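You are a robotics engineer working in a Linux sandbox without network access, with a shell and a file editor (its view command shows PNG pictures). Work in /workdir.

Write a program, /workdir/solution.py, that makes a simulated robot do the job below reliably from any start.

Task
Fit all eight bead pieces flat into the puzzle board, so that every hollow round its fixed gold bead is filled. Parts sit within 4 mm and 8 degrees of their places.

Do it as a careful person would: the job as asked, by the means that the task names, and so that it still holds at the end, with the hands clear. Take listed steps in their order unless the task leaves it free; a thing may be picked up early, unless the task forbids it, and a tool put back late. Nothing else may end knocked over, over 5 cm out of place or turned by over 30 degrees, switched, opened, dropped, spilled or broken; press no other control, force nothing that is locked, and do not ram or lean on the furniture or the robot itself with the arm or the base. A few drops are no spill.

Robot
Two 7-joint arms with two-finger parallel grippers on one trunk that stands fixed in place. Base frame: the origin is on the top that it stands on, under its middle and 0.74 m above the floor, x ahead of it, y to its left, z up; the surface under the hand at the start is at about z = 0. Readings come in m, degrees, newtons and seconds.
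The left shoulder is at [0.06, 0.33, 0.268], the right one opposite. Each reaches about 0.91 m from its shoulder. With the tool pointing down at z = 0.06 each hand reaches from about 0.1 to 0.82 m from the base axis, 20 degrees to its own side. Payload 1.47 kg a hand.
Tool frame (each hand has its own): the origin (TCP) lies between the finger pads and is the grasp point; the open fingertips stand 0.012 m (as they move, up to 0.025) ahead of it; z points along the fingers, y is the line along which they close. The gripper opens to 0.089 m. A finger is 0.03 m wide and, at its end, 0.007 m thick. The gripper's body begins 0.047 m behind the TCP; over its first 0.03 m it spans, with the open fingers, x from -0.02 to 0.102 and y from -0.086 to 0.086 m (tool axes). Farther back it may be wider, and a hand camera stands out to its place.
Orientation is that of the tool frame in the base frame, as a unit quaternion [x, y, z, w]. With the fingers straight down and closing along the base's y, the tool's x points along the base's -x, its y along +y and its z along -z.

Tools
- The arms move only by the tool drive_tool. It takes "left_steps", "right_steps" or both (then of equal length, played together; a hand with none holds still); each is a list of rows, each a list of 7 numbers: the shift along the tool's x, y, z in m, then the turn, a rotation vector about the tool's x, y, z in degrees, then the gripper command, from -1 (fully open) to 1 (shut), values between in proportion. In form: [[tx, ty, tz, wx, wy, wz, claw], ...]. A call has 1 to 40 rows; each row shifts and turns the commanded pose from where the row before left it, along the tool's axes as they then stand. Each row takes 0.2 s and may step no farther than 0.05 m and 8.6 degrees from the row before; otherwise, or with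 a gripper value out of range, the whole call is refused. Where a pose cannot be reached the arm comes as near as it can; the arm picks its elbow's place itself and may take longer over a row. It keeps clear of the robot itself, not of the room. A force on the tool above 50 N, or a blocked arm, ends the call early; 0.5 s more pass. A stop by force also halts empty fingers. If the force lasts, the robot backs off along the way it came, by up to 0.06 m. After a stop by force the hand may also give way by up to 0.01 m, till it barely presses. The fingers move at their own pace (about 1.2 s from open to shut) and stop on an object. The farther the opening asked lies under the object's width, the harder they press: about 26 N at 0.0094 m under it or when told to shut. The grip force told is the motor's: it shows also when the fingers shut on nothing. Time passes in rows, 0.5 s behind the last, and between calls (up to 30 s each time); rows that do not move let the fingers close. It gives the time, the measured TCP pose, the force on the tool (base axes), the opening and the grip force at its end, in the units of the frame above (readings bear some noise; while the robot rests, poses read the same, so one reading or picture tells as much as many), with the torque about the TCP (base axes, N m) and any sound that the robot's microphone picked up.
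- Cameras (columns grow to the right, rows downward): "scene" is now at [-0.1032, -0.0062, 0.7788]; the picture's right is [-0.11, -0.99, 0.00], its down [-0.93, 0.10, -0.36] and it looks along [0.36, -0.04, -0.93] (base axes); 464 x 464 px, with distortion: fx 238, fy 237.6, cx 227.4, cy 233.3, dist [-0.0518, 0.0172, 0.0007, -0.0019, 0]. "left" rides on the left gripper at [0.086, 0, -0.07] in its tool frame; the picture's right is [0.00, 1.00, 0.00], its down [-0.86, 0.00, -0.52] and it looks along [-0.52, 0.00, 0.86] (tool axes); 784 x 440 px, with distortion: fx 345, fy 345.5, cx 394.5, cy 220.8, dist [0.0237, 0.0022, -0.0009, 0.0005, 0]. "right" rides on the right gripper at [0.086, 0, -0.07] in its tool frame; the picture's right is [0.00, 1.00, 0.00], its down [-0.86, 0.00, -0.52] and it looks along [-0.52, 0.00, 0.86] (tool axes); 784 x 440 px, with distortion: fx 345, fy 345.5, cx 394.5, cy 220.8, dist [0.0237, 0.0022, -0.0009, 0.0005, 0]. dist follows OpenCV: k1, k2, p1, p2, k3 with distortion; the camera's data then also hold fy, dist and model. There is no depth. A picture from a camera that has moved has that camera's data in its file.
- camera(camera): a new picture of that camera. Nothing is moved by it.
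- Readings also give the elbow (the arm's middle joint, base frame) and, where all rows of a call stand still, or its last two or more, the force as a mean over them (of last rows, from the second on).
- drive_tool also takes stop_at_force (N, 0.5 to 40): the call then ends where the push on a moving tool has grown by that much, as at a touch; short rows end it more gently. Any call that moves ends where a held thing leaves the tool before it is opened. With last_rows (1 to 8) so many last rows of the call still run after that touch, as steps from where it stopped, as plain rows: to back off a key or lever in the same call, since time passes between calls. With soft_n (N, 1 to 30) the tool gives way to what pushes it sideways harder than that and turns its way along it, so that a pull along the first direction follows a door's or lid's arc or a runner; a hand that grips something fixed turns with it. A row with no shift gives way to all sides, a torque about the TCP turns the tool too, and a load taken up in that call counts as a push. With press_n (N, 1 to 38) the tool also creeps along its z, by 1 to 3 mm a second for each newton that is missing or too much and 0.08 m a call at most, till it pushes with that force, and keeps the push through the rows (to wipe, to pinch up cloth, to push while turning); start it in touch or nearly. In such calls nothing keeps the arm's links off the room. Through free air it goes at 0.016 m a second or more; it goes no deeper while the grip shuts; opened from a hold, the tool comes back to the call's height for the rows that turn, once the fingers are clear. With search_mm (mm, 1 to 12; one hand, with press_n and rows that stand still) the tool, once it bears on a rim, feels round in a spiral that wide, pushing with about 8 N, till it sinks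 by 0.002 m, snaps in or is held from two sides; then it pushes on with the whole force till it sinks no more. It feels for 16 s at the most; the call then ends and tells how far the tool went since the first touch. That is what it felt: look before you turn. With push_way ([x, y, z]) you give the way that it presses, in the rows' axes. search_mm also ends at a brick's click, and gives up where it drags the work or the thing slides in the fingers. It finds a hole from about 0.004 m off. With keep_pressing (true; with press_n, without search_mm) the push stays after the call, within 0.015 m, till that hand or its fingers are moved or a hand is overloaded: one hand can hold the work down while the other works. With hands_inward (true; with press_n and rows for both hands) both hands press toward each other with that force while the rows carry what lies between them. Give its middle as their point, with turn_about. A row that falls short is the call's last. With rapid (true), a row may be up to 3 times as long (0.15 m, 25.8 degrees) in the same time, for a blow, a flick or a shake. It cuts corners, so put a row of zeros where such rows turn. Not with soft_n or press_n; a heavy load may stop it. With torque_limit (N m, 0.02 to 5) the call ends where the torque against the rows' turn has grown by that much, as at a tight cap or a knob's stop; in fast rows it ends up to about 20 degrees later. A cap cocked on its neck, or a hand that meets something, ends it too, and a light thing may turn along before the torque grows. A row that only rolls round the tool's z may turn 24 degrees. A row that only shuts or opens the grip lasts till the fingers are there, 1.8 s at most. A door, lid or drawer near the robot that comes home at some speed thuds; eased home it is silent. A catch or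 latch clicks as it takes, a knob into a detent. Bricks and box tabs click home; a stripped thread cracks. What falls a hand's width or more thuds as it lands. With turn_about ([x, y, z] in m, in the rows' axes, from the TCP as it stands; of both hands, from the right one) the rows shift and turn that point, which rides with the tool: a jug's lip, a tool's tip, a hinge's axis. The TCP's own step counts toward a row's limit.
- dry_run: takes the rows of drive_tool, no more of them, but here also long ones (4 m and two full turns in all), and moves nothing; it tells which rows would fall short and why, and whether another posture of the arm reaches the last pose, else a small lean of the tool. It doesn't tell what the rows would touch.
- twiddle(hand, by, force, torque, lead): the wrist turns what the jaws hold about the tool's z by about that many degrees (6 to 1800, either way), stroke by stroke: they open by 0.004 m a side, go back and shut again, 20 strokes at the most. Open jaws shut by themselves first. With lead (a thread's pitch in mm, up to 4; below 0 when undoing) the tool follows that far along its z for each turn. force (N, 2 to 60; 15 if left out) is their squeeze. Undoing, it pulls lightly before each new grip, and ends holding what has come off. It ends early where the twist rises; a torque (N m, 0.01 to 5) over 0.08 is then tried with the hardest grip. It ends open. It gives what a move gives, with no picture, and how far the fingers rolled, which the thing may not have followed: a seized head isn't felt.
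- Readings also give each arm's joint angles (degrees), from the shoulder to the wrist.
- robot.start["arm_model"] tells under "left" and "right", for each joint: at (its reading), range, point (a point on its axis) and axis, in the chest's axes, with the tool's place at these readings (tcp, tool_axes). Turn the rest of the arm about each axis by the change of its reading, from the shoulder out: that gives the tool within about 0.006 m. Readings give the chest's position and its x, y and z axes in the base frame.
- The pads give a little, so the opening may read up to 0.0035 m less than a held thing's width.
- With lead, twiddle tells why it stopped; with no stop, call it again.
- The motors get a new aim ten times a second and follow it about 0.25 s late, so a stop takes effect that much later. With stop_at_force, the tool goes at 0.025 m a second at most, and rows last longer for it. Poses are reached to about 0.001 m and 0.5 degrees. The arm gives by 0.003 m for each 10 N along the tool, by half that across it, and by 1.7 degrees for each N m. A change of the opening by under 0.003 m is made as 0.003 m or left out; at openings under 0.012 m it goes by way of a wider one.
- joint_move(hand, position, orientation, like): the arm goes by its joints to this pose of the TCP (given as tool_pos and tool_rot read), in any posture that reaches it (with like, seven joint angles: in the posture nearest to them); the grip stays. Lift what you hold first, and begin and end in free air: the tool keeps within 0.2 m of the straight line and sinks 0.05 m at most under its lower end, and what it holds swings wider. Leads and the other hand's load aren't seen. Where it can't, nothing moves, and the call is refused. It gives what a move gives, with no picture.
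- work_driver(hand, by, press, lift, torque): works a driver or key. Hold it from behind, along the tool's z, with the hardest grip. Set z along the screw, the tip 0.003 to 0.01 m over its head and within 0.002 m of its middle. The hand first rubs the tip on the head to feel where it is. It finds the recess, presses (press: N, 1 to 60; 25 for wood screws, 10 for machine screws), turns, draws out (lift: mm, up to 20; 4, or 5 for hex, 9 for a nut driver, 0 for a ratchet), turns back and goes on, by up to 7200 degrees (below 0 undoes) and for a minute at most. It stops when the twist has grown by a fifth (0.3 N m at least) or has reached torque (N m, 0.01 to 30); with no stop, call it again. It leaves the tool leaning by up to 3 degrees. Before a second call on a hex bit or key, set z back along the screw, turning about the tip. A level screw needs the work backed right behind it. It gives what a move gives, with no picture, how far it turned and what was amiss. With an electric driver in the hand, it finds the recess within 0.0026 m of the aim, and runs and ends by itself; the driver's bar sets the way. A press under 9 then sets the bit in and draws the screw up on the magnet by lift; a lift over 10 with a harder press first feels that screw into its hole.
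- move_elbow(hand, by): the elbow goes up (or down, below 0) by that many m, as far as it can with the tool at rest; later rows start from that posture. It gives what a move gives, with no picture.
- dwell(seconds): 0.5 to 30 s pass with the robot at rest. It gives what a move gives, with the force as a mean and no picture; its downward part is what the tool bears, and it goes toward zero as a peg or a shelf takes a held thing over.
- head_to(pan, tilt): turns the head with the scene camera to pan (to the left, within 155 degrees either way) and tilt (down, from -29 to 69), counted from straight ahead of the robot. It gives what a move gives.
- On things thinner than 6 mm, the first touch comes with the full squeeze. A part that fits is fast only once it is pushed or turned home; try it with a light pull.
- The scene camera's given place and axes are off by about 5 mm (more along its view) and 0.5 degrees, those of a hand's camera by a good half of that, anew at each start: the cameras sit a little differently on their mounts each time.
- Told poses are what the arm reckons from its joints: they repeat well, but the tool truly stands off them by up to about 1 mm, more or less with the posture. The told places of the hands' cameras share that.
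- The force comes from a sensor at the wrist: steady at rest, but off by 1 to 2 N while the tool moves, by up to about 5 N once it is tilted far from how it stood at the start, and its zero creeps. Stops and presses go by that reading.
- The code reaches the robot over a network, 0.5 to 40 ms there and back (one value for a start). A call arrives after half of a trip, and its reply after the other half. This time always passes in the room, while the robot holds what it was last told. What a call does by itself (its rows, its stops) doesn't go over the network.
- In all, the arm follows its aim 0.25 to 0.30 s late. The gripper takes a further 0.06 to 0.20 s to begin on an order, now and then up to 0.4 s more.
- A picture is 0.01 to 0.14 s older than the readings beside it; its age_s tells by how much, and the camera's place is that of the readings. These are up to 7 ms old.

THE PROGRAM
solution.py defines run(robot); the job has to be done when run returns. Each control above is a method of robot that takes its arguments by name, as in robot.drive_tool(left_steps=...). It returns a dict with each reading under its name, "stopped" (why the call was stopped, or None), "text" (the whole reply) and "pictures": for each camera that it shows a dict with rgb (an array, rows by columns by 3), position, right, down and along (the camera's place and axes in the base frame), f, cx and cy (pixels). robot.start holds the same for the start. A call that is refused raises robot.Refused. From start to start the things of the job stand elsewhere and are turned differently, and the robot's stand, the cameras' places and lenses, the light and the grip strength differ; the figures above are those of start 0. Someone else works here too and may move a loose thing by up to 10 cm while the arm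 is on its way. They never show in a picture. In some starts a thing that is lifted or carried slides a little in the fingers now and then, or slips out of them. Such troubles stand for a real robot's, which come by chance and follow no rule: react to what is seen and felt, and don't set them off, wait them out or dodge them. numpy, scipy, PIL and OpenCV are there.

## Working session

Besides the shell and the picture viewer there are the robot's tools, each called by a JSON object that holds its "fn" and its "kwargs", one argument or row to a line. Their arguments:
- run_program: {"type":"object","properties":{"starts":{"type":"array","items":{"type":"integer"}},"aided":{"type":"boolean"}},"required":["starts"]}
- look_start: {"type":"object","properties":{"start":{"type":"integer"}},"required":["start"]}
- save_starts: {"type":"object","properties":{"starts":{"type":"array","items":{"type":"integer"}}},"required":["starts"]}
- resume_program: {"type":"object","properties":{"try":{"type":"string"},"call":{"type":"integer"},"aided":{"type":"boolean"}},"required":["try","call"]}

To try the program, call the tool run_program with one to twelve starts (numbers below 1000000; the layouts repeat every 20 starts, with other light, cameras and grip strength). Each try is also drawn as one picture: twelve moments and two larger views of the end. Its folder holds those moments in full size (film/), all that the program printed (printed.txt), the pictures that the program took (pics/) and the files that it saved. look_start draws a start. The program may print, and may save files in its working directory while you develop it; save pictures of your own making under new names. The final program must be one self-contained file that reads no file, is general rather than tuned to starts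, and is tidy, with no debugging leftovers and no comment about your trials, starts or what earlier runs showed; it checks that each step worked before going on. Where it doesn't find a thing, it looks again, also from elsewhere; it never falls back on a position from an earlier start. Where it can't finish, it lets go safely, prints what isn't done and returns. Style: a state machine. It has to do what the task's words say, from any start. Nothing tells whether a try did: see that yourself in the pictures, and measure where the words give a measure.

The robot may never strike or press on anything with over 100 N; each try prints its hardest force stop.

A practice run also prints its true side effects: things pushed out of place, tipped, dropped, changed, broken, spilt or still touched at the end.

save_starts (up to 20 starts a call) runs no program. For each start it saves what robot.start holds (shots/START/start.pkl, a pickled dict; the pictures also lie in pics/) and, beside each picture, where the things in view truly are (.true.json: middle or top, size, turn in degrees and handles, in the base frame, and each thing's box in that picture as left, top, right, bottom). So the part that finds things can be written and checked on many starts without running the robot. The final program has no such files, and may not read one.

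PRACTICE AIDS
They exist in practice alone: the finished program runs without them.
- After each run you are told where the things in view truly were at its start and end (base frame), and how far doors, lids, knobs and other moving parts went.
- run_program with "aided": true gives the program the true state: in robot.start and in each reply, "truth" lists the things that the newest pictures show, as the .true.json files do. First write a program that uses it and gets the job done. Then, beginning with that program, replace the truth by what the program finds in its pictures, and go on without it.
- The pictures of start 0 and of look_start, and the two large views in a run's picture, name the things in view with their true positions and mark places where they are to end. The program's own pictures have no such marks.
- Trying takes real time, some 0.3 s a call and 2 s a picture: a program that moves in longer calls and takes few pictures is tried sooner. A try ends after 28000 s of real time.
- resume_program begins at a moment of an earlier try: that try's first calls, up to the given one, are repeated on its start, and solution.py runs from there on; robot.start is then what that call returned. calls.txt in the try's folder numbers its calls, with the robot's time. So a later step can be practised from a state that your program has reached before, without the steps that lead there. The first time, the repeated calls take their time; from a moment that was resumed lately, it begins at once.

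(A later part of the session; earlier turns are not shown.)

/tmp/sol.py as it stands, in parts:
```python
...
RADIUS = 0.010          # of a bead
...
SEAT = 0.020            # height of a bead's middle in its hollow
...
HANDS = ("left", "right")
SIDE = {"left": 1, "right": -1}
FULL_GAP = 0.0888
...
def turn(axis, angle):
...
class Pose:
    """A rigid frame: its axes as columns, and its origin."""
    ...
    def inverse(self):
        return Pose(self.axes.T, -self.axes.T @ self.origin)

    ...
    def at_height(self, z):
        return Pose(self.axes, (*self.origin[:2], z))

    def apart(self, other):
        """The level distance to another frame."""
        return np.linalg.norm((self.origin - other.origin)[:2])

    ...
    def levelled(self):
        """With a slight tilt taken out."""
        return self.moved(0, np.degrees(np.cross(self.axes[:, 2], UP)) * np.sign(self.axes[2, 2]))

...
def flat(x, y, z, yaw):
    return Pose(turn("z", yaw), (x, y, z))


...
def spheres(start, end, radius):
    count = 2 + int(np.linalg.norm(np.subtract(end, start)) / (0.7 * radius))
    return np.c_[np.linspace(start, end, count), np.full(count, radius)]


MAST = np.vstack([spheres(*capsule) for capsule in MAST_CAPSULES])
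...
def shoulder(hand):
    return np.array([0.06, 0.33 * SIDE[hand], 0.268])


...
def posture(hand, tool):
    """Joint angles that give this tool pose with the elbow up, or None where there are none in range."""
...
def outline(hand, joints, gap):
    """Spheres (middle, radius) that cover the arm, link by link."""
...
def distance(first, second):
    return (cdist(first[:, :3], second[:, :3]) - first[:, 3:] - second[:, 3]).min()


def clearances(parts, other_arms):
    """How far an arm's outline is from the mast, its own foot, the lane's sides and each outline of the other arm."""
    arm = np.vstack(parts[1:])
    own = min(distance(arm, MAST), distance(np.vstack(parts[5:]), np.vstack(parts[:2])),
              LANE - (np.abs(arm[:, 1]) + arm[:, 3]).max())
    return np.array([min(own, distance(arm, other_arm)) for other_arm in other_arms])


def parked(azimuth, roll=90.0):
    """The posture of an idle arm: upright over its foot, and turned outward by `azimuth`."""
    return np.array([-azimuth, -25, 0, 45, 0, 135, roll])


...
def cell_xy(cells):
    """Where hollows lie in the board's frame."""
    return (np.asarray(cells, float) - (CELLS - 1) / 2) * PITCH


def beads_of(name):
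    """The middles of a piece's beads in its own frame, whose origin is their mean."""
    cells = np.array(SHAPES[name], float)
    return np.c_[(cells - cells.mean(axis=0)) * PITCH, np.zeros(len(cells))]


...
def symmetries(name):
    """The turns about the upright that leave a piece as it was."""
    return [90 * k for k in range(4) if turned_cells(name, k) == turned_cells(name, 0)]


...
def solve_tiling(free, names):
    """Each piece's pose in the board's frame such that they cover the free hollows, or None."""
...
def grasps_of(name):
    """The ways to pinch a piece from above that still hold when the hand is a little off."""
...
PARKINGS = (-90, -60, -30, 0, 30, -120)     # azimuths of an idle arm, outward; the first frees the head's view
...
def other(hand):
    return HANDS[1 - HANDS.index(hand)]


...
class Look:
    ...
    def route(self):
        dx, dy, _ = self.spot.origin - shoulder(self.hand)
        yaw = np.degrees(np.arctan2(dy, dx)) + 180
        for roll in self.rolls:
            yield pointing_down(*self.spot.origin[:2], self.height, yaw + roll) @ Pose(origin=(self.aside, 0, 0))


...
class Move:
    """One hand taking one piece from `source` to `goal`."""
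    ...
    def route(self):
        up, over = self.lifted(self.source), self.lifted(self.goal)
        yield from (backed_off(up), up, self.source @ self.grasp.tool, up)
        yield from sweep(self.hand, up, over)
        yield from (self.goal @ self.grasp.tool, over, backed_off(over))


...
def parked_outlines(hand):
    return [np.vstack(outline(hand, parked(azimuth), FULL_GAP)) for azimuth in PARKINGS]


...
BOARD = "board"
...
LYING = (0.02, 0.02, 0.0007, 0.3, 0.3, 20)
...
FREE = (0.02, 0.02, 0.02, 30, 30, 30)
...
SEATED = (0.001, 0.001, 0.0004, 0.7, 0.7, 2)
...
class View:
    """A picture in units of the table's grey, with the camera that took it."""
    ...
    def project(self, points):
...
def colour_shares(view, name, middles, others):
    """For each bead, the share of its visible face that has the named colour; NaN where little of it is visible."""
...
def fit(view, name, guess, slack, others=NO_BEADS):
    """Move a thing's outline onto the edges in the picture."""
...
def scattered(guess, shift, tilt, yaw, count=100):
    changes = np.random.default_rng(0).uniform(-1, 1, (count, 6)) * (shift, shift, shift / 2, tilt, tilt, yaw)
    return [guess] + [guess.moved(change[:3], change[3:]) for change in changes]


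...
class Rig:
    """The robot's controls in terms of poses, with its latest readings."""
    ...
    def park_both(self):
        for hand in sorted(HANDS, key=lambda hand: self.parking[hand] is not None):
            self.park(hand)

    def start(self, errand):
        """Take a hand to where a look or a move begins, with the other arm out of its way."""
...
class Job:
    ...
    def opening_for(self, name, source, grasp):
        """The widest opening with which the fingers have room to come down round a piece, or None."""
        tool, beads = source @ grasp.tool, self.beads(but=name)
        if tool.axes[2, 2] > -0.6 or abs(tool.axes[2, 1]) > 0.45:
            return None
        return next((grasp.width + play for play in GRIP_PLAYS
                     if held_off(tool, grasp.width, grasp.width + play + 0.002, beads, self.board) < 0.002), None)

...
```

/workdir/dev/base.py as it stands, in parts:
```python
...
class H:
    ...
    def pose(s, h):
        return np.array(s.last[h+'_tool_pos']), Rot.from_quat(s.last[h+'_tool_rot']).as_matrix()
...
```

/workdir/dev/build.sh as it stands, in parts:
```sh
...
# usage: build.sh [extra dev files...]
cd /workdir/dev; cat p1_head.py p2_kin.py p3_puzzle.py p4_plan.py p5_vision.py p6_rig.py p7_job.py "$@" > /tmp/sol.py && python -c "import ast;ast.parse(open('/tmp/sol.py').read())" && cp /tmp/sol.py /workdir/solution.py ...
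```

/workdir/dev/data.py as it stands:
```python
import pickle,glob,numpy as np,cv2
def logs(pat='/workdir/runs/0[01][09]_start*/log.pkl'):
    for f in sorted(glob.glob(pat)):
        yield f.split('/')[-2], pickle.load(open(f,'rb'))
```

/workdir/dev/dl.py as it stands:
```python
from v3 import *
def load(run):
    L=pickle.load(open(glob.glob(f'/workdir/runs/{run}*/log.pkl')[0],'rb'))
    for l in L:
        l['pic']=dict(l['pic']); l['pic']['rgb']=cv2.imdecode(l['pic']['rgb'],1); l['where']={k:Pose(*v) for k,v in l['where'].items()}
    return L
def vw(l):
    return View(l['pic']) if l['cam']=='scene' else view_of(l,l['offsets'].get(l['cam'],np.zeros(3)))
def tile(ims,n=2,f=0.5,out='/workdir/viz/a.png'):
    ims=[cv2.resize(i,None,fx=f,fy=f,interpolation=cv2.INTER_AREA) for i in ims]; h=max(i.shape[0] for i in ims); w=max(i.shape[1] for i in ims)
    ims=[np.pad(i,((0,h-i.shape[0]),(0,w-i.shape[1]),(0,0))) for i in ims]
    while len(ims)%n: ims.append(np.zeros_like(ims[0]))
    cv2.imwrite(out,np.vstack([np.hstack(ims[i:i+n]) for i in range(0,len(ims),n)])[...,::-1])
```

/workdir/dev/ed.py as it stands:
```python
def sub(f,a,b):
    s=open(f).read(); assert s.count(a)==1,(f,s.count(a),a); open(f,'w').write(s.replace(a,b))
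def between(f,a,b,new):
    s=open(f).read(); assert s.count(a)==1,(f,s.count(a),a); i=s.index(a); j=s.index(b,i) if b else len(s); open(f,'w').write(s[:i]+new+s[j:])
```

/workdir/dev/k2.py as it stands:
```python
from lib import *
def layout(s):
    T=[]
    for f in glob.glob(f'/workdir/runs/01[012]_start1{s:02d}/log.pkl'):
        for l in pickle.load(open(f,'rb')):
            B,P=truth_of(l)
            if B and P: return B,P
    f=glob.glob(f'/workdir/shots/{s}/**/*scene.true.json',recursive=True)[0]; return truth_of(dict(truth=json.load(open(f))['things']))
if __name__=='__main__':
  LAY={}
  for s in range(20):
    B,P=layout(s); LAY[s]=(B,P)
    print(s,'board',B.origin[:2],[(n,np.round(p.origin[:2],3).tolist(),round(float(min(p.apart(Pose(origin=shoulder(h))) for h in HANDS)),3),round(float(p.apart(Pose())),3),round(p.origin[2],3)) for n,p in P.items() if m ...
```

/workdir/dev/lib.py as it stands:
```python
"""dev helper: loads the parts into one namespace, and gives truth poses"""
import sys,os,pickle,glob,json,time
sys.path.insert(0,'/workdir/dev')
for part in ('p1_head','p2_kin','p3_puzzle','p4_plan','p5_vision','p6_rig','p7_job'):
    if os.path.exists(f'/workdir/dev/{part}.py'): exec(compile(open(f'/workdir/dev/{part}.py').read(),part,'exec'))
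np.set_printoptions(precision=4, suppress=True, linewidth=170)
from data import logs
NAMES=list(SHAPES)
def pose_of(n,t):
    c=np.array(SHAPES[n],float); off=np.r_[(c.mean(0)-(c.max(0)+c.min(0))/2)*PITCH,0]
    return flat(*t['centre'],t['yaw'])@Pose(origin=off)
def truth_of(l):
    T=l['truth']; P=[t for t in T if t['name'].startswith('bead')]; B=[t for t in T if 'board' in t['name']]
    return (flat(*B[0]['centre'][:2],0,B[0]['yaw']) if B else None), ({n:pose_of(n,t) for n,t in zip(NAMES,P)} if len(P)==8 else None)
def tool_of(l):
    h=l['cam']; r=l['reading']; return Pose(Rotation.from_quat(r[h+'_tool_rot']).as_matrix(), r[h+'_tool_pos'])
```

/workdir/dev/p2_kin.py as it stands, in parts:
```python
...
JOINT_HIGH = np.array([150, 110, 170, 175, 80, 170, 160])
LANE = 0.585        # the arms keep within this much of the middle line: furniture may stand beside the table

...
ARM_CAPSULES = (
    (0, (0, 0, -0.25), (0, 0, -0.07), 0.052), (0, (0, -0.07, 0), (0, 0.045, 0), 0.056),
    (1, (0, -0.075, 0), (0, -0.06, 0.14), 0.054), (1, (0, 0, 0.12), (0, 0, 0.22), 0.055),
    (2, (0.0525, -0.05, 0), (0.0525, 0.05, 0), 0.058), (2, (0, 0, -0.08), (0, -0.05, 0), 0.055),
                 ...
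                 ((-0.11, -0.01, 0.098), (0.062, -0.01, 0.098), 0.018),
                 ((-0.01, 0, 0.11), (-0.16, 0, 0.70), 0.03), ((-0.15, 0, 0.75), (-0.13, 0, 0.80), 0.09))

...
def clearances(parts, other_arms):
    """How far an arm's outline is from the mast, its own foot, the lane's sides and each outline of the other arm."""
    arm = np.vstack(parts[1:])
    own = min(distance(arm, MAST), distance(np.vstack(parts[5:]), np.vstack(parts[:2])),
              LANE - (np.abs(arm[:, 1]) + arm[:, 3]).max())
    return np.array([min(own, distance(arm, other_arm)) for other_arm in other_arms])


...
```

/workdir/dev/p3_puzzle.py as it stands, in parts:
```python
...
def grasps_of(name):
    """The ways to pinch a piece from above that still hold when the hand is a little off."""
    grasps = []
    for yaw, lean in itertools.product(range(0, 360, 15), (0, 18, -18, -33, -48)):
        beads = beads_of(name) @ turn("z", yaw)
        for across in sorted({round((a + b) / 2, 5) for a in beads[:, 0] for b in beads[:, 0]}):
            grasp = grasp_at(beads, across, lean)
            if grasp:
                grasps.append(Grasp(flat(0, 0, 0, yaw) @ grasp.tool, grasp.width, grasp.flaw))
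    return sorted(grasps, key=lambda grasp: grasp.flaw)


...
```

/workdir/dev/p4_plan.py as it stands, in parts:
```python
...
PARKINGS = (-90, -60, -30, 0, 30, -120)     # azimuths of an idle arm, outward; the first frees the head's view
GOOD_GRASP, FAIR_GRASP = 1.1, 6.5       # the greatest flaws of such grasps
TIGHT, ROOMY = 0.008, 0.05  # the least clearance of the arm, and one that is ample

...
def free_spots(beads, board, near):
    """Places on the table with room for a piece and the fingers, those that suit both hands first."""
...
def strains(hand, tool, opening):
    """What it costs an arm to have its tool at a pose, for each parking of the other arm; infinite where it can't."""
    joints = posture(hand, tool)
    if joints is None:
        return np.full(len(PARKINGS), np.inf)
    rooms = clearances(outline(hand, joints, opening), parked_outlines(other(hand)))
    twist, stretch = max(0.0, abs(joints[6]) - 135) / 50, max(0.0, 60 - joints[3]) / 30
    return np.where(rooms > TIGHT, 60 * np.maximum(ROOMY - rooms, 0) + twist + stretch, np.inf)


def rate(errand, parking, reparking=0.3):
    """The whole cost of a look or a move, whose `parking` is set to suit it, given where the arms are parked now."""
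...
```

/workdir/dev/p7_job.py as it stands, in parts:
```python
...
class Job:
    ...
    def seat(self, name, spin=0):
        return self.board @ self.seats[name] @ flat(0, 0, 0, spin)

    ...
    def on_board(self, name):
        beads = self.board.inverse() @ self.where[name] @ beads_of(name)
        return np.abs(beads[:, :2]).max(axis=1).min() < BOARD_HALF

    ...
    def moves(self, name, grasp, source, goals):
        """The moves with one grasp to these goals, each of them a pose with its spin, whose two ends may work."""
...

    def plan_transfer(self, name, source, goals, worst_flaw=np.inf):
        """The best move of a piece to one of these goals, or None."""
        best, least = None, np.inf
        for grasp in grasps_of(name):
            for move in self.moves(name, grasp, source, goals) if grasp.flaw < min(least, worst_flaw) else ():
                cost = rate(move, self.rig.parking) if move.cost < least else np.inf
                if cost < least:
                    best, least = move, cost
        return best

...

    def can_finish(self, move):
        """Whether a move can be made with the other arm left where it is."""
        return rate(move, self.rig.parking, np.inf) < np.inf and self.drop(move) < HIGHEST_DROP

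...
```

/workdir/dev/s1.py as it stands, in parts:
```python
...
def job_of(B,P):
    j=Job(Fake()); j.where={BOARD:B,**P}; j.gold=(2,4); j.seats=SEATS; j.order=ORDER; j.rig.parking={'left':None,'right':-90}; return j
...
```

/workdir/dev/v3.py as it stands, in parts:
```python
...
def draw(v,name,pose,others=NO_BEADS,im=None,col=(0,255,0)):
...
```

View /workdir/runs/013_start114/film.png

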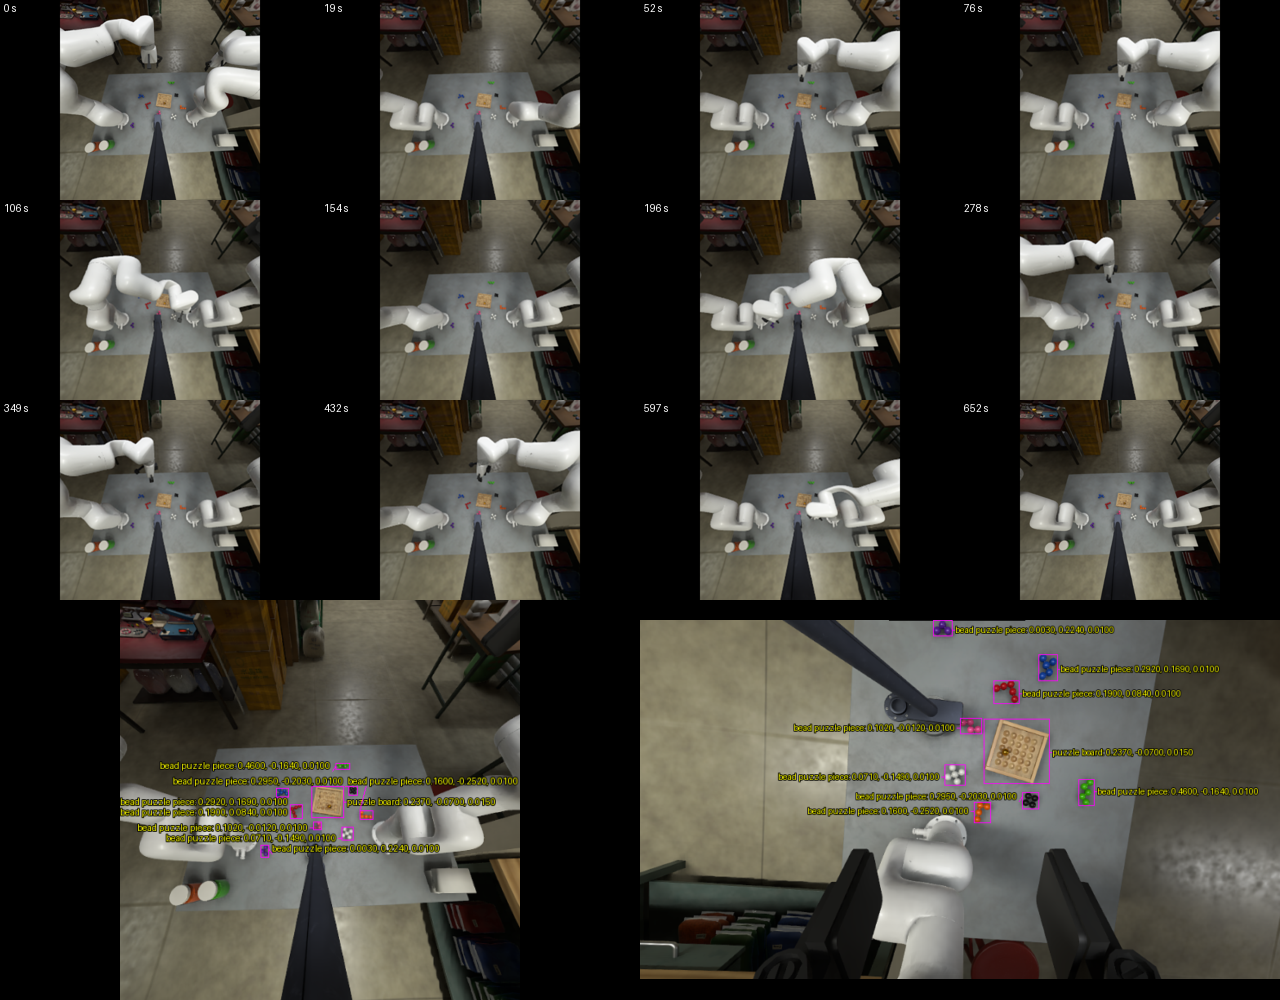

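```bash
cd /workdir/dev; cat > pr3.py <<'E'
from lib import *
A=[l for f in glob.glob('/workdir/runs/013*/probe.pkl') for l in pickle.load(open(f,'rb')) if l['kind']=='other']
S=[]
for l in A:
    h=l['h']; O=outline(other(h),parked(l['parking']),FULL_GAP); f=shoulder(other(h))
    arms=[np.vstack(outline(h,posture(h,Pose(*t)),l['op'])[1:]) for t in l['route'][:3]]
    first=0 if not l['ok'] else (int(l['text'].split('row ')[1][0])-1 if 'fall short' in l['text'] else None)
    S.append((arms,np.vstack(O),f,first))
for margin in (0.008,0.011,0.014,0.017):
  for rb,zb in ((0.05,0.02),(0.06,0.02),(0.065,0.02),(0.06,0.05),(0.065,0.05),(0.07,0.03)):
    bad=[];good=[]
    for arms,O,f,first in S:
        base=spheres((*f[:2],0.01),(*f[:2],zb),rb); O2=np.vstack([O,base])
        r=min(min(distance(a,O2)-margin,distance(a,MAST[40:])-0.01) for a in arms)
        (good if first is None else bad).append(r)
    print(margin,rb,zb,'bad>4mm',sorted(round(x*1e3) for x in bad if x>0.004),'good<4mm',sum(x<=0.004 for x in good))
E
python pr3.py
```

```text
0.008 0.05 0.02 bad>4mm [6, 6, 6, 6, 7, 8, 8, 9, 18] good<4mm 9
0.008 0.06 0.02 bad>4mm [6, 6, 6, 7, 8, 8, 9, 18] good<4mm 9
0.008 0.065 0.02 bad>4mm [6, 6, 6, 7, 8, 8, 9, 18] good<4mm 9
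0.008 0.06 0.05 bad>4mm [5, 6, 6, 6, 8, 8, 16] good<4mm 9
0.008 0.065 0.05 bad>4mm [5, 6, 6, 6, 11] good<4mm 9
0.008 0.07 0.03 bad>4mm [5, 6, 6, 8, 8, 15] good<4mm 10
0.011 0.05 0.02 bad>4mm [4, 5, 5, 6, 15] good<4mm 10
0.011 0.06 0.02 bad>4mm [4, 5, 5, 6, 15] good<4mm 10
0.011 0.065 0.02 bad>4mm [4, 5, 5, 6, 15] good<4mm 11
0.011 0.06 0.05 bad>4mm [5, 5, 13] good<4mm 10
0.011 0.065 0.05 bad>4mm [8] good<4mm 12
0.011 0.07 0.03 bad>4mm [5, 5, 12] good<4mm 13
0.014 0.05 0.02 bad>4mm [12] good<4mm 14
0.014 0.06 0.02 bad>4mm [12] good<4mm 14
0.014 0.065 0.02 bad>4mm [12] good<4mm 15
0.014 0.06 0.05 bad>4mm [10] good<4mm 14
0.014 0.065 0.05 bad>4mm [5] good<4mm 18
0.014 0.07 0.03 bad>4mm [9] good<4mm 19
0.017 0.05 0.02 bad>4mm [9] good<4mm 16
0.017 0.06 0.02 bad>4mm [9] good<4mm 17
0.017 0.065 0.02 bad>4mm [9] good<4mm 18
0.017 0.06 0.05 bad>4mm [7] good<4mm 18
0.017 0.065 0.05 bad>4mm [] good<4mm 22
0.017 0.07 0.03 bad>4mm [6] good<4mm 22
```

```bash
cd /workdir/dev; python - <<'E'
from ed import *
f='p2_kin.py'
sub(f,'''    (0, (0, 0, -0.25), (0, 0, -0.07), 0.052), (0, (0, -0.07, 0), (0, 0.045, 0), 0.056),
''','''    (0, (0, 0, -0.258), (0, 0, -0.218), 0.065), (0, (0, 0, -0.2), (0, 0, -0.07), 0.052),
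    (0, (0, -0.07, 0), (0, 0.045, 0), 0.056),
''')
sub(f,'((-0.01, 0, 0.11), (-0.16, 0, 0.70), 0.03), ((-0.15, 0, 0.75), (-0.13, 0, 0.80), 0.09))','((-0.01, 0, 0.11), (-0.035, 0, 0.21), 0.03), ((-0.04, 0, 0.23), (-0.16, 0, 0.70), 0.04),\n                 ((-0.15, 0, 0.75), (-0.13, 0, 0.80), 0.09))')
sub(f,'distance(arm, other_arm)) for','distance(arm, other_arm) - BERTH) for')
sub(f,'LANE = 0.585 ','BERTH = 0.012       # the room that the robot itself keeps between its two arms\nLANE = 0.58  ')
sub('p4_plan.py','TIGHT, ROOMY = 0.008, 0.05','TIGHT, ROOMY = 0.004, 0.04')
sub('p4_plan.py','60 * np.maximum(ROOMY - rooms, 0)','70 * np.maximum(ROOMY - rooms, 0)')
sub('p4_plan.py','GOOD_GRASP, FAIR_GRASP = 1.1, 6.5       # the greatest flaws of such grasps\n','GOOD_GRASP = 1.1            # its greatest flaw\nDETOUR = 2.5                # the cost of putting a piece down on the way\n')
f='p7_job.py'
between(f,'    def plan_transfer(','    def can_finish(','''    def plan_transfer(self, name, source, goals, least=np.inf):
        """The cheapest move of a piece to one of these goals that costs less than `least`, or None."""
        best = None
        for grasp in grasps_of(name):
            for move in self.moves(name, grasp, source, goals) if grasp.flaw < least else ():
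                cost = rate(move, self.rig.parking) if move.cost < least else np.inf
                if cost < least:
                    best, least = replace(move, cost=cost), cost
        return best

    def plan_move(self, name):
        """A move into the board or, where that is awkward, to a better place on the table; or None."""
        source, beads = self.where[name], self.beads(but=name)
        seats = [(self.seat(name, spin), spin) for spin in symmetries(name)]
        asides = [(spot @ flat(0, 0, 0, yaw), None)
                  for spot in free_spots(beads, self.board, source) for yaw in (0, 90, 180, 270)]
        if cdist((self.seat(name) @ beads_of(name))[:, :2], beads[:, :2]).min() < 0.016:
            return self.plan_transfer(name, source, asides) if self.on_board(name) else None
        best = self.plan_transfer(name, source, seats)
        least = best.cost if best else np.inf
        for aside in asides:
            onward = self.plan_transfer(name, aside[0], seats, least - DETOUR)
            move = onward and self.plan_transfer(name, source, [aside], 2 * (least - DETOUR - onward.cost))
            if move:
                best, least = move, DETOUR + onward.cost + move.cost / 2
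        return best

''')
E
time python s1.py
```

```text
['black', 'blue', 'purple', 'pink', 'red', 'orange', 'green', 'white']
0 -157 [] 5.2 ['black:rR f0.0 r27 d0', 'pink:lR f11.4 r7 d0', 'red:rR f5.7 r74 d0', 'orange:l f0.0 r7 d5', 'green:l f0.5 r6 d13']
1 -125 [] 1.4 []
2 63 [] 1.1 ['blue:l f0.5 r4 d0']
3 107 [] 1.4 []
4 109 [] 1.4 []
5 8 [] 6.7 ['black:l f0.0 r16 d5', 'white:rR f10.2 r27 d0']
6 -149 [] 1.4 []
7 -66 [] 2.4 ['black:r f3.3 r42 d7']
8 -124 [] 1.5 []
9 -16 [] 1.4 []
10 -88 [] 1.4 []
11 -178 [] 1.5 ['green:r f0.5 r9 d5']
12 -80 [] 4.5 ['black:rR f5.3 r12 d0', 'purple:lR f4.6 r46 d0', 'red:l f0.5 r24 d5']
13 -3 [] 5.6 ['white:l f6.2 r37 d9']
14 79 ['purple'] 3.7 ['pink:lR f5.1 r5 d0', 'orange:l f0.5 r5 d5', 'white:l f1.0 r18 d13']
15 88 [] 1.4 []
16 75 [] 1.4 []
17 -80 [] 1.4 []
18 153 [] 1.5 ['pink:l f3.2 r124 d7']
19 93 [] 1.1 []
real	1m36.789s
user	1m34.768s
sys	0m0.694s
```

```bash
cd /workdir/dev; cat > g4.py <<'E'
from s1 import *
def pairs(h,q,op,az):
    parts=outline(h,q,op); O=outline(other(h),parked(az),FULL_GAP); R=[]
    for i,p in enumerate(parts):
        if not len(p) or i==0: continue
        for k,s in enumerate(p):
            s=s[None]
            d=cdist(s[:,:3],MAST[:,:3])-s[:,3:]-MAST[:,3]; R.append((d.min(),'L%d.%d-mast%d'%(i,k,d.argmin())))
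            for m,o in enumerate(O):
                if len(o): R.append((distance(s,o)-BERTH,'L%d.%d-o%d'%(i,k,m)))
            if i>=5:
                for m in (0,1): R.append((distance(s,parts[m]),'L%d.%d-s%d'%(i,k,m)))
    return min(R)
def why(j,n,src,top=12):
    R=[]
    for g in grasps_of(n):
        op=j.opening_for(n,src,g)
        if not op: continue
        for h in HANDS:
            m=Move(h,n,g,op,src,src,0); T=list(m.route())[:3]; Q=[posture(h,t) for t in T]
            if any(q is None for q in Q): continue
            r=np.min([clearances(outline(h,q,op),parked_outlines(other(h))) for q in Q],axis=0); k=r.argmax()
            R.append((r[k],h,g,op,Q,PARKINGS[k],T))
    for r,h,g,op,Q,az,T in sorted(R,key=lambda r:-r[0])[:top]:
        print(round(r*1e3),h,'f%.1f w%.0f tilt%.0f'%(g.flaw,g.width*1e3,T[0].tilt),np.round(Q[2]),[(round(float(d)*1e3),w) for d,w in (pairs(h,q,op,az) for q in Q)])
if __name__=='__main__':
    B,P=layout(14); j=job_of(B,P); why(j,'purple',P['purple']); why(j,'pink',P['pink'],6)
    B,P=layout(0); j=job_of(B,P); why(j,'pink',P['pink'],6)
    B,P=layout(12); j=job_of(B,P); why(j,'black',P['black'],6)
E
python g4.py
```

```text
1 right f0.5 w41 tilt0 [  96.   32.    0.  108.    0.   40. -135.] [(9, 'L7.3-o0'), (7, 'L7.2-o0'), (1, 'L5.3-o0')]
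-7 right f6.4 w48 tilt0 [ 96.  32.   0. 108.   0.  40. -15.] [(-3, 'L7.17-o0'), (2, 'L7.28-o0'), (-7, 'L7.26-o0')]
-9 right f6.3 w40 tilt0 [  95.   33.    0.  106.    0.   41. -121.] [(-2, 'L7.4-o0'), (-3, 'L7.2-o0'), (-9, 'L5.3-o0')]
-9 right f2.4 w41 tilt0 [  95.   33.    0.  106.    0.   41. -136.] [(-2, 'L7.3-o0'), (-3, 'L7.2-o0'), (-9, 'L5.3-o0')]
-13 right f1.0 w34 tilt0 [ 96.  33.   0. 106.   0.  41. -90.] [(-5, 'L7.28-o0'), (-6, 'L7.28-o0'), (-13, 'L7.26-o0')]
-13 right f1.0 w34 tilt0 [ 96.  33.   0. 106.   0.  41.  90.] [(-6, 'L7.18-o0'), (-6, 'L7.35-o0'), (-13, 'L7.33-o0')]
-16 right f10.0 w20 tilt48 [  80.   33.    0.  115.   74.   49. -136.] [(29, 'L7.23-o0'), (-3, 'L7.27-o0'), (-16, 'L7.27-o0')]
-19 right f6.5 w40 tilt33 [  93.   28.    0.  119.   70.   26. -112.] [(11, 'L7.16-o0'), (-9, 'L7.28-o0'), (-19, 'L7.26-o0')]
-19 right f2.0 w49 tilt0 [ 96.  32.   0. 108.   0.  40.  -0.] [(-19, 'L7.16-o0'), (-19, 'L7.16-o0'), (-19, 'L7.16-o0')]
-21 right f8.6 w48 tilt18 [ 97.  27.   0. 123.  20.  13. -33.] [(-20, 'L7.16-o0'), (-14, 'L4.0-mast44'), (-21, 'L4.0-mast42')]
-21 right f8.6 w48 tilt18 [ 97.  27.   0. 123.  20.  13. 147.] [(-4, 'L4.1-mast44'), (-14, 'L4.0-mast44'), (-21, 'L4.0-mast42')]
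-22 right f8.5 w40 tilt18 [102.  40.   0.  93. -17.  59. 136.] [(-14, 'L5.3-o1'), (-16, 'L7.35-o0'), (-22, 'L7.34-o0')]
37 left f11.5 w20 tilt48 [  58.   24.    0.  128.   39.   68. -157.] [(90, 'L7.30-mast32'), (37, 'L7.30-mast17'), (42, 'L7.16-mast32')]
37 right f11.5 w20 tilt48 [  52.   16.    0.  141.   46.   62. -158.] [(90, 'L7.22-mast32'), (37, 'L7.22-mast17'), (42, 'L7.16-mast32')]
18 left f10.8 w40 tilt48 [  60.   22.    0.  132.   41.   66. -157.] [(70, 'L7.29-mast17'), (18, 'L7.29-mast17'), (25, 'L7.16-mast32')]
18 right f10.8 w40 tilt48 [  56.   16.    0.  142.   49.   61. -158.] [(70, 'L7.22-mast17'), (18, 'L7.22-mast17'), (25, 'L7.16-mast32')]
11 left f7.0 w40 tilt18 [ 76.   5.   0. 149.  29.  36.  45.] [(25, 'L7.22-mast17'), (11, 'L7.22-mast17'), (16, 'L7.13-mast32')]
11 right f7.0 w40 tilt18 [ 76.  -0.   0. 156.  35.  32.  51.] [(25, 'L7.29-mast17'), (11, 'L7.29-mast17'), (16, 'L7.13-mast32')]
20 left f13.3 w40 tilt48 [  65.   62.    0.   63.   52.   69. -120.] [(70, 'L7.16-o0'), (22, 'L7.29-o0'), (20, 'L7.29-o0')]
7 left f11.4 w40 tilt33 [  70.   57.    0.   67.   39.   61. -110.] [(12, 'L7.16-o0'), (7, 'L7.16-o0'), (7, 'L7.16-o0')]
1 left f13.3 w40 tilt48 [  68.   66.    0.   57.   52.   70. -116.] [(24, 'L7.16-o0'), (3, 'L7.29-o0'), (1, 'L7.29-o0')]
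-3 left f11.4 w40 tilt33 [  72.   61.    0.   60.   38.   62. -106.] [(14, 'L7.16-o0'), (-1, 'L7.16-o0'), (-3, 'L7.29-o0')]
-6 left f9.6 w40 tilt18 [77. 60.  0. 59. 21. 60. 87.] [(20, 'L7.22-o0'), (-4, 'L7.22-o0'), (-6, 'L7.22-o0')]
-21 left f7.3 w40 tilt0 [ 80.  57.   0.  64.  -0.  59. 101.] [(-11, 'L7.3-o0'), (-12, 'L7.2-o0'), (-21, 'L4.3-o0')]
16 right f7.7 w48 tilt18 [ 88.  27.   0. 124.  21.  13. 145.] [(44, 'L7.22-o0'), (18, 'L7.22-o0'), (16, 'L7.22-o0')]
12 right f5.3 w40 tilt18 [ 84.  27.   0. 120.  33.  25. 102.] [(39, 'L7.29-o0'), (13, 'L7.29-o0'), (12, 'L7.29-o0')]
4 right f7.2 w40 tilt33 [  82.   26.    0.  122.   71.   27. -115.] [(25, 'L7.16-o0'), (4, 'L7.16-o0'), (5, 'L7.16-o0')]
-2 right f7.7 w48 tilt18 [  86.   27.    0.  124.  -19.   12. -149.] [(26, 'L7.22-o0'), (0, 'L7.22-o0'), (-2, 'L7.22-o0')]
-3 right f3.1 w40 tilt0 [ 86.  31.   0. 110.   0.  39. 133.] [(5, 'L7.3-o0'), (4, 'L7.2-o0'), (-3, 'L5.3-o0')]
-8 right f5.3 w40 tilt18 [ 86.  29.   0. 117.  32.  25. 105.] [(19, 'L7.29-o0'), (-6, 'L7.29-o0'), (-8, 'L7.29-o0')]
```

```bash
cd /workdir/dev; sed -i 's/(0, 18, -18, -33, -48))/(0, 18, -18, 33, -33, -48))/' p3_puzzle.py; cat > s2.py <<'E'
from s1 import *
rng=np.random.default_rng(int(sys.argv[1])); out=Counter(); T=[]
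for i in range(int(sys.argv[2])):
    s=rng.integers(20); B,P=layout(s); P=dict(P); n=NAMES[rng.integers(8)]
    while True:
        kind=rng.integers(3)
        if kind==0: f=HANDS[rng.integers(2)]; o=shoulder(f)+turn('z',SIDE[f]*rng.uniform(-125,35))@(rng.uniform(.11,.15),0,0)
        elif kind==1: o=turn('z',rng.uniform(-90,90))@(rng.uniform(.10,.14),0,0)
        else: o=(rng.uniform(0,.68),rng.uniform(-.5,.5))
        p=flat(o[0],o[1],RADIUS,rng.uniform(0,360))
        if min(p.apart(Pose(origin=shoulder(h))) for h in HANDS)<0.11 or p.apart(Pose())<0.1 or np.abs(B.inverse()@p.origin)[:2].max()<0.12: continue
        if o[0]<0.15 and abs(o[1])>0.33: continue
        if min(p.apart(q) for k,q in P.items() if k!=n)>0.08: break
    P[n]=p; j=job_of(B,P)
    for k in ORDER[:ORDER.index(n)]: j.seated.add(k); del j.where[k]
    t=time.process_time(); m=j.plan_move(n); T.append(time.process_time()-t)
    out[kind,m is not None]+=1
    if m is None: print('NONE',s,n,p.origin,round(p.yaw),flush=True)
print(out,np.percentile(T,[50,90,100]))
E
(python s2.py 1 90 > /tmp/o1 &  python s2.py 2 90 > /tmp/o2; wait); cat /tmp/o1 /tmp/o2
```

```text
Counter({(np.int64(1), True): 35, (np.int64(2), True): 35, (np.int64(0), True): 20}) [1.4744 3.1709 5.8874]
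Counter({(np.int64(2), True): 35, (np.int64(1), True): 30, (np.int64(0), True): 25}) [1.3622 2.6932 5.5919]
```

```bash
cd /workdir/dev; cat > s3.py <<'E'
# lane extent of the first moves from all known start postures
from lib import *
S=[pickle.load(open(f'/workdir/shots/{s}/start.pkl','rb')) for s in range(20)]
class Fake:
    Refused=KeyError
    def __init__(s,st): s.start=dict(st); s.log=[]
    def joint_move(s,hand,position,like,orientation):
        q0=np.array(s.start[hand+'_joint angles']); O=np.vstack(outline(other(hand),np.array(s.start[other(hand)+'_joint angles']),FULL_GAP))
        E=[];R=[]
        for q in np.linspace(q0,like,30):
            p=outline(hand,q,FULL_GAP); a=np.vstack(p[1:]); E.append((np.abs(a[:,1])+a[:,3]).max()); R.append(min(distance(a,O),distance(a,MAST)))
        s.log.append('%s e%.3f>%.3f r%.3f'%(hand[0],E[0],max(E[1:]),min(R)))
        s.start.update({hand+'_joint angles':like,hand+'_tool_pos':position,hand+'_tool_rot':orientation,'stopped':None}); return s.start
for i,st in enumerate(S):
    f=Fake(st); r=Rig(f); r.park_both(); print(i,f.log)
E
python s3.py
```

```text
0 ['l e0.467>0.509 r0.104', 'r e0.555>0.552 r0.113']
1 ['l e0.459>0.509 r0.101', 'r e0.551>0.549 r0.113']
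2 ['l e0.498>0.509 r0.099', 'r e0.459>0.509 r0.102']
3 ['l e0.509>0.509 r0.062', 'r e0.421>0.509 r0.094']
4 ['l e0.442>0.509 r0.103', 'r e0.546>0.543 r0.113']
5 ['l e0.412>0.509 r0.084', 'r e0.444>0.509 r0.068']
6 ['l e0.485>0.509 r0.108', 'r e0.434>0.509 r0.100']
7 ['l e0.491>0.509 r0.118', 'r e0.435>0.509 r0.097']
8 ['l e0.592>0.590 r0.113', 'r e0.388>0.509 r0.089']
9 ['l e0.527>0.527 r0.077', 'r e0.381>0.509 r0.089']
10 ['l e0.631>0.626 r0.057', 'l e0.437>0.509 r0.051', 'r e0.398>0.509 r0.085']
11 ['l e0.536>0.535 r0.111', 'r e0.413>0.509 r0.094']
12 ['l e0.468>0.509 r0.018', 'r e0.423>0.509 r0.093']
13 ['l e0.431>0.509 r0.100', 'r e0.552>0.549 r0.113']
14 ['l e0.409>0.509 r0.089', 'r e0.494>0.509 r0.110']
15 ['l e0.529>0.528 r0.110', 'r e0.489>0.509 r0.111']
16 ['l e0.643>0.639 r0.113', 'r e0.428>0.509 r0.096']
17 ['l e0.597>0.593 r0.113', 'r e0.449>0.509 r0.100']
18 ['l e0.473>0.509 r0.065', 'r e0.489>0.509 r0.108']
19 ['l e0.446>0.509 r0.101', 'r e0.508>0.509 r0.113']
```

```bash
cd /workdir/dev; cat v3.py; cat a5.py | head -40
```

```text
from lib import *
def draw(v,name,pose,others=NO_BEADS,im=None,col=(0,255,0)):
    if im is None:
        im=np.uint8(np.clip(v.rgb*120,0,255)).copy(); im=cv2.resize(im,None,fx=2,fy=2,interpolation=cv2.INTER_CUBIC)
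        c,_=cv2.findContours(cv2.resize(np.uint8(v.clear<0.5),None,fx=2,fy=2,interpolation=0),cv2.RETR_LIST,1); cv2.drawContours(im,c,-1,(255,255,0),1)
    p,n=silhouette(v,name,pose,others)
    if len(p):
        pl,c=edges(v,name,p,n,0.003); o=(c*ramp(np.abs(pl),0.0009,0.0005)).max(1)/(c.max(1)+0.03)
        for uv,oo in zip(v.project(p),o): cv2.circle(im,tuple(np.int32(uv*2+1)),1,col if oo>0.55 else (255,0,255),-1)
    return im
def view_of(l,off=(0,0,0)):
    T=tool_of(l); return View(l['pic'],T.axes@off,T,l['reading'][l['cam']+'_finger_gap'])
def dyaw(n,a,b):
    per=90 if n==BOARD else 360//len(symmetries(n)); return (a.yaw-b.yaw+per/2)%per-per/2
if __name__=='__main__':
  for run,L in logs():
    print(run)
    for l in L:
        if l['tag'] not in('high','low'): continue
        B,P=truth_of(l); n=l['name']
        if not P: continue
        t=time.time(); v=view_of(l); T=tool_of(l); c=P[n].origin[:2]
        r=search(v,n,c-0.13,c+0.13,RADIUS,2); t1=time.time()-t
        f=fit(v,n,r[0][1],LEVEL); e=T.axes.T@(f.pose.origin-P[n].origin)*1e3
        print(f"  {l['cam'][0]} {n:7s}{l['tag']:5s} score {r[0][0]:.2f}/{r[1][0]:5.2f} err {e[0]:5.1f}{e[1]:5.1f}{e[2]:5.1f} yaw {dyaw(n,f.pose,P[n]):5.1f} sup {f.support:.2f} n {f.points:3d} t {t1:.2f} {time.time()-t:.2f}",end='\n' if l['tag']=='low' else '')
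from dl import *
ims=[]
for run,ks in (('012_start100',(0,1,2,3)),('012_start114',(0,1)),('012_start113',(0,)),('012_start105',(0,4))):
    L=load(run)
    for k in ks:
        l=L[k]; v=vw(l); im=np.uint8(255*(l['pic']['rgb']/255.)**0.7); im=cv2.resize(im,None,fx=1.3,fy=1.3)
        if l['cam']=='scene' or k==3 or (k==4):
            for y in (0.5,0.6,0.7,0.8,-0.5,-0.6,-0.7,-0.8):
                P=np.array([(x,y,0) for x in np.arange(-0.3,0.81,0.1)]); ok=(v.camera.inverse()@P)[:,2]>0.1
                for u in v.project(P[ok]): cv2.circle(im,tuple(np.int32(u*1.3)),2,(255,0,0) if abs(y)==0.7 else (0,0,255),-1)
            cv2.putText(im,run[-3:]+' %d'%k,(5,25),0,1,(255,255,0),2); ims.append(im)
tile([ims[0],ims[2],ims[3],ims[4],ims[1],ims[5]],2,0.9)
```

```bash
cd /workdir/dev; python - <<'E'
from ed import *
sub('v3.py',"return View(l['pic'],T.axes@off,T,l['reading'][l['cam']+'_finger_gap'])","return View(l['pic'],T.axes@off,T,l['reading'][l['cam']+'_finger_gap'],l['tag'] in('CARRY','INSERT','lifted','over','near'))")
E
cat > b1.py <<'E'
from dl import *
SEATS=solve_tiling({(x,y) for x in range(6) for y in range(6)}-{(2,4)},NAMES); gold=np.r_[cell_xy((2,4)),SEAT]
def crop(im,v,p,r=130):
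    u=np.int32(v.project(p)*2); im=np.pad(im,((r,r),(r,r),(0,0))); return im[u[1]:u[1]+2*r,u[0]:u[0]+2*r]
ims=[]
for run,k in (('012_start103',65),('012_start103',66),('012_start111',56),('012_start112',17)):
    L=load(run); l=L[k]; v=vw(l); B=l['where'][BOARD]; placed=l['seated']|{'black'}
    oth=lambda B,but: B@np.vstack([gold]+[SEATS[m]@beads_of(m) for m in placed if m!=but])
    f=fit(v,BOARD,B,LYING,oth(B,None)); B=f.pose.levelled().at_height(0); seat=B@SEATS['black']; o=oth(B,'black')
    t=fit(v,'black',seat,SEATED,o); F=[fit(v,'black',g,FREE,o) for g in scattered(seat,0.004,15,3,8)]
    print(run,k,l['tag'],'board',round(f.support,2),'there',round(t.support,2),(t.pose.origin-seat.origin)*1e3,[(round(x.support,2),round((x.pose.origin[2]-SEAT)*1e3,1)) for x in F])
    b=max(F,key=lambda x:x.support)
    ims+=[crop(np.uint8(255*(cv2.resize(l['pic']['rgb'],None,fx=2,fy=2,interpolation=cv2.INTER_CUBIC)/255.)**0.6),v,seat.origin),crop(draw(v,'black',t.pose,o),v,seat.origin),crop(draw(v,'black',b.pose,o),v,seat.origin)]
tile(ims,6,1.0)
E
python b1.py
```

```text
012_start103 65 INSPECT board 1.0 there 0.0 [-0.0986 -0.2709 -0.0138] [(np.float64(0.0), np.float64(9.6)), (np.float64(0.0), np.float64(10.0)), (np.float64(0.0), np.float64(9.0)), (np.float64(0.0), np.float64(10.1)), (np.float64(0.0), np.float64(9.9)), (np.float64(0.0), np.float64(9.2)), (np.float64(0.0), np.float64(9.3)), (np.float64(0.0), np.float64(9.7)), (np.float64(0.0), np.float64(9.0))]
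012_start103 66 INSPECT board 1.0 there 0.0 [-0.3248  0.3757  0.0156] [(np.float64(0.0), np.float64(6.3)), (np.float64(0.0), np.float64(3.3)), (np.float64(0.0), np.float64(4.9)), (np.float64(0.0), np.float64(5.8)), (np.float64(0.0), np.float64(6.1)), (np.float64(0.0), np.float64(5.8)), (np.float64(0.0), np.float64(6.1)), (np.float64(0.0), np.float64(-1.0)), (np.float64(0.0), np.float64(6.7))]
012_start111 56 INSPECT board 1.0 there 0.0 [-0.1304  0.0673 -0.0031] [(np.float64(0.0), np.float64(10.7)), (np.float64(0.0), np.float64(7.8)), (np.float64(0.0), np.float64(10.7)), (np.float64(0.0), np.float64(8.7)), (np.float64(0.0), np.float64(9.2)), (np.float64(0.0), np.float64(11.0)), (np.float64(0.0), np.float64(9.9)), (np.float64(0.0), np.float64(10.7)), (np.float64(0.0), np.float64(10.7))]
012_start112 17 CHECK board 0.97 there 0.0 [0.0562 0.0173 0.0027] [(np.float64(0.0), np.float64(6.6)), (np.float64(0.0), np.float64(-2.6)), (np.float64(0.0), np.float64(1.2)), (np.float64(0.0), np.float64(-0.2)), (np.float64(0.0), np.float64(-3.1)), (np.float64(0.0), np.float64(-4.9)), (np.float64(0.0), np.float64(3.6)), (np.float64(0.0), np.float64(10.1)), (np.float64(0.0), np.float64(4.4))]
```

View /workdir/viz/a.png

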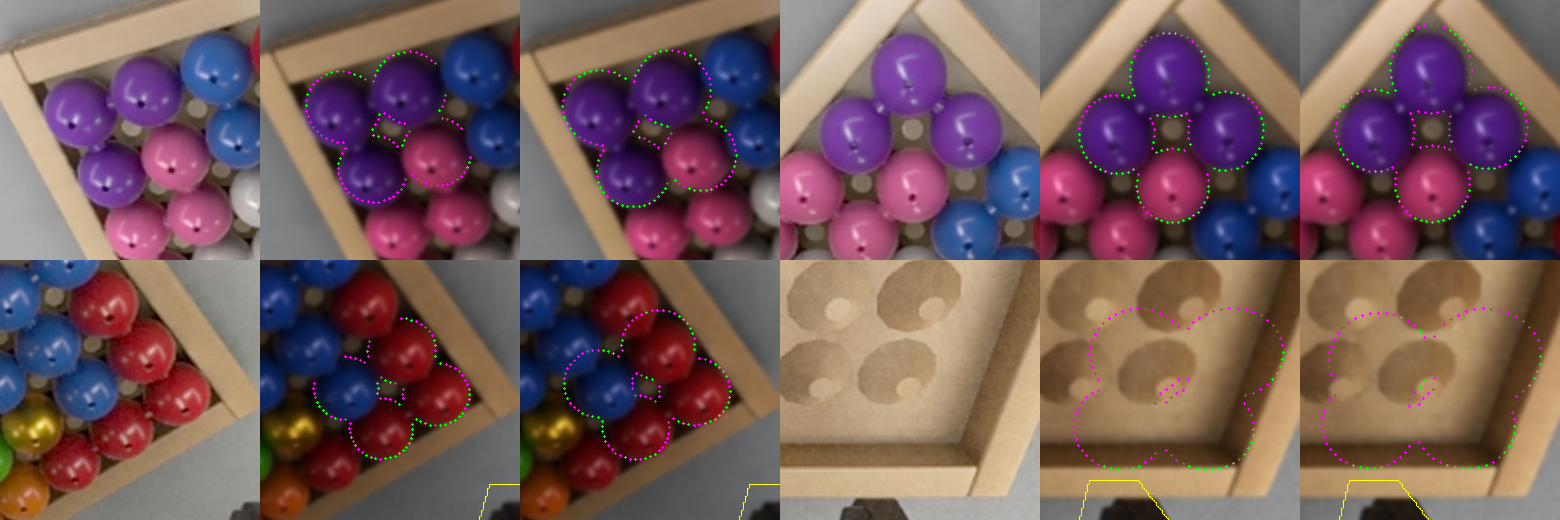

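```bash
cd /workdir/dev; cat > b1.py <<'E'
from dl import *
@lru_cache
def seats_of(g): return solve_tiling({(x,y) for x in range(6) for y in range(6)}-{g},NAMES)
def others_of(l,B,placed,but): return B@np.vstack([np.r_[cell_xy(l['gold']),SEAT]]+[seats_of(l['gold'])[m]@beads_of(m) for m in placed if m!=but])
def crop(im,v,p,r=130):
    u=np.int32(v.project(p)*2); im=np.pad(im,((r,r),(r,r),(0,0))); return im[u[1]:u[1]+2*r,u[0]:u[0]+2*r]
def raw(l): return np.uint8(255*(cv2.resize(l['pic']['rgb'],None,fx=2,fy=2,interpolation=cv2.INTER_CUBIC)/255.)**0.6)
if __name__=='__main__':
  ims=[]
  for run,k in (('012_start103',65),('012_start103',66),('012_start111',56),('012_start112',17)):
    L=load(run); l=L[k]; v=vw(l); B=l['where'][BOARD]; placed=l['seated']|{'black'}
    f=fit(v,BOARD,B,LYING,others_of(l,B,placed,None)); B=f.pose.levelled().at_height(0); seat=B@seats_of(l['gold'])['black']; o=others_of(l,B,placed,'black')
    t=fit(v,'black',seat,SEATED,o); F=[fit(v,'black',g,FREE,o) for g in scattered(seat,0.004,15,3,8)]
    print(run,k,l['tag'],'board',round(f.support,2),'there',round(t.support,2),(t.pose.origin-seat.origin)*1e3,[(round(float(x.support),2),round(float(x.pose.origin[2]-SEAT)*1e3,1)) for x in F],colour_shares(v,'black',seat@beads_of('black'),o))
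    b=max(F,key=lambda x:x.support)
    ims+=[crop(raw(l),v,seat.origin),crop(draw(v,'black',t.pose,o),v,seat.origin),crop(draw(v,'black',b.pose,o),v,seat.origin)]
  tile(ims,6,1.0)
E
python b1.py
```

```text
012_start103 65 INSPECT board 1.0 there 0.49 [0.3778 0.7629 0.1472] [(0.64, 5.1), (0.43, 2.7), (0.63, 4.8), (0.49, 12.0), (0.43, -11.6), (0.66, 5.3), (0.63, 5.2), (0.64, 5.2), (0.64, 5.0)] [0.9381 0.9331 0.8355 0.916 ]
012_start103 66 INSPECT board 1.0 there 0.53 [0.5741 1.0216 0.0492] [(0.57, 2.7), (0.53, -1.0), (0.61, 2.3), (0.51, -0.7), (0.53, 6.5), (0.56, -2.8), (0.59, 1.1), (0.58, 2.9), (0.6, 2.8)] [0.9442 0.9329 0.9079 0.9294]
012_start111 56 INSPECT board 1.0 there 0.65 [-0.7559  0.9444  0.0166] [(0.79, -3.5), (0.79, -3.9), (0.79, -3.4), (0.76, -4.2), (0.78, -3.8), (0.8, -3.3), (0.81, -3.4), (0.79, -3.3), (0.82, -3.3)] [0.9219 0.9186 0.9602 0.9147]
012_start112 17 CHECK board 0.97 there 0.7 [ 0.7191 -1.0184  0.1207] [(0.86, -0.1), (0.85, -1.8), (0.65, -2.3), (0.88, -1.2), (0.87, -0.3), (0.86, -0.1), (0.86, -0.2), (0.87, -0.1), (0.86, -0.2)] [0.9936 0.8762 0.9568 0.8538]
```

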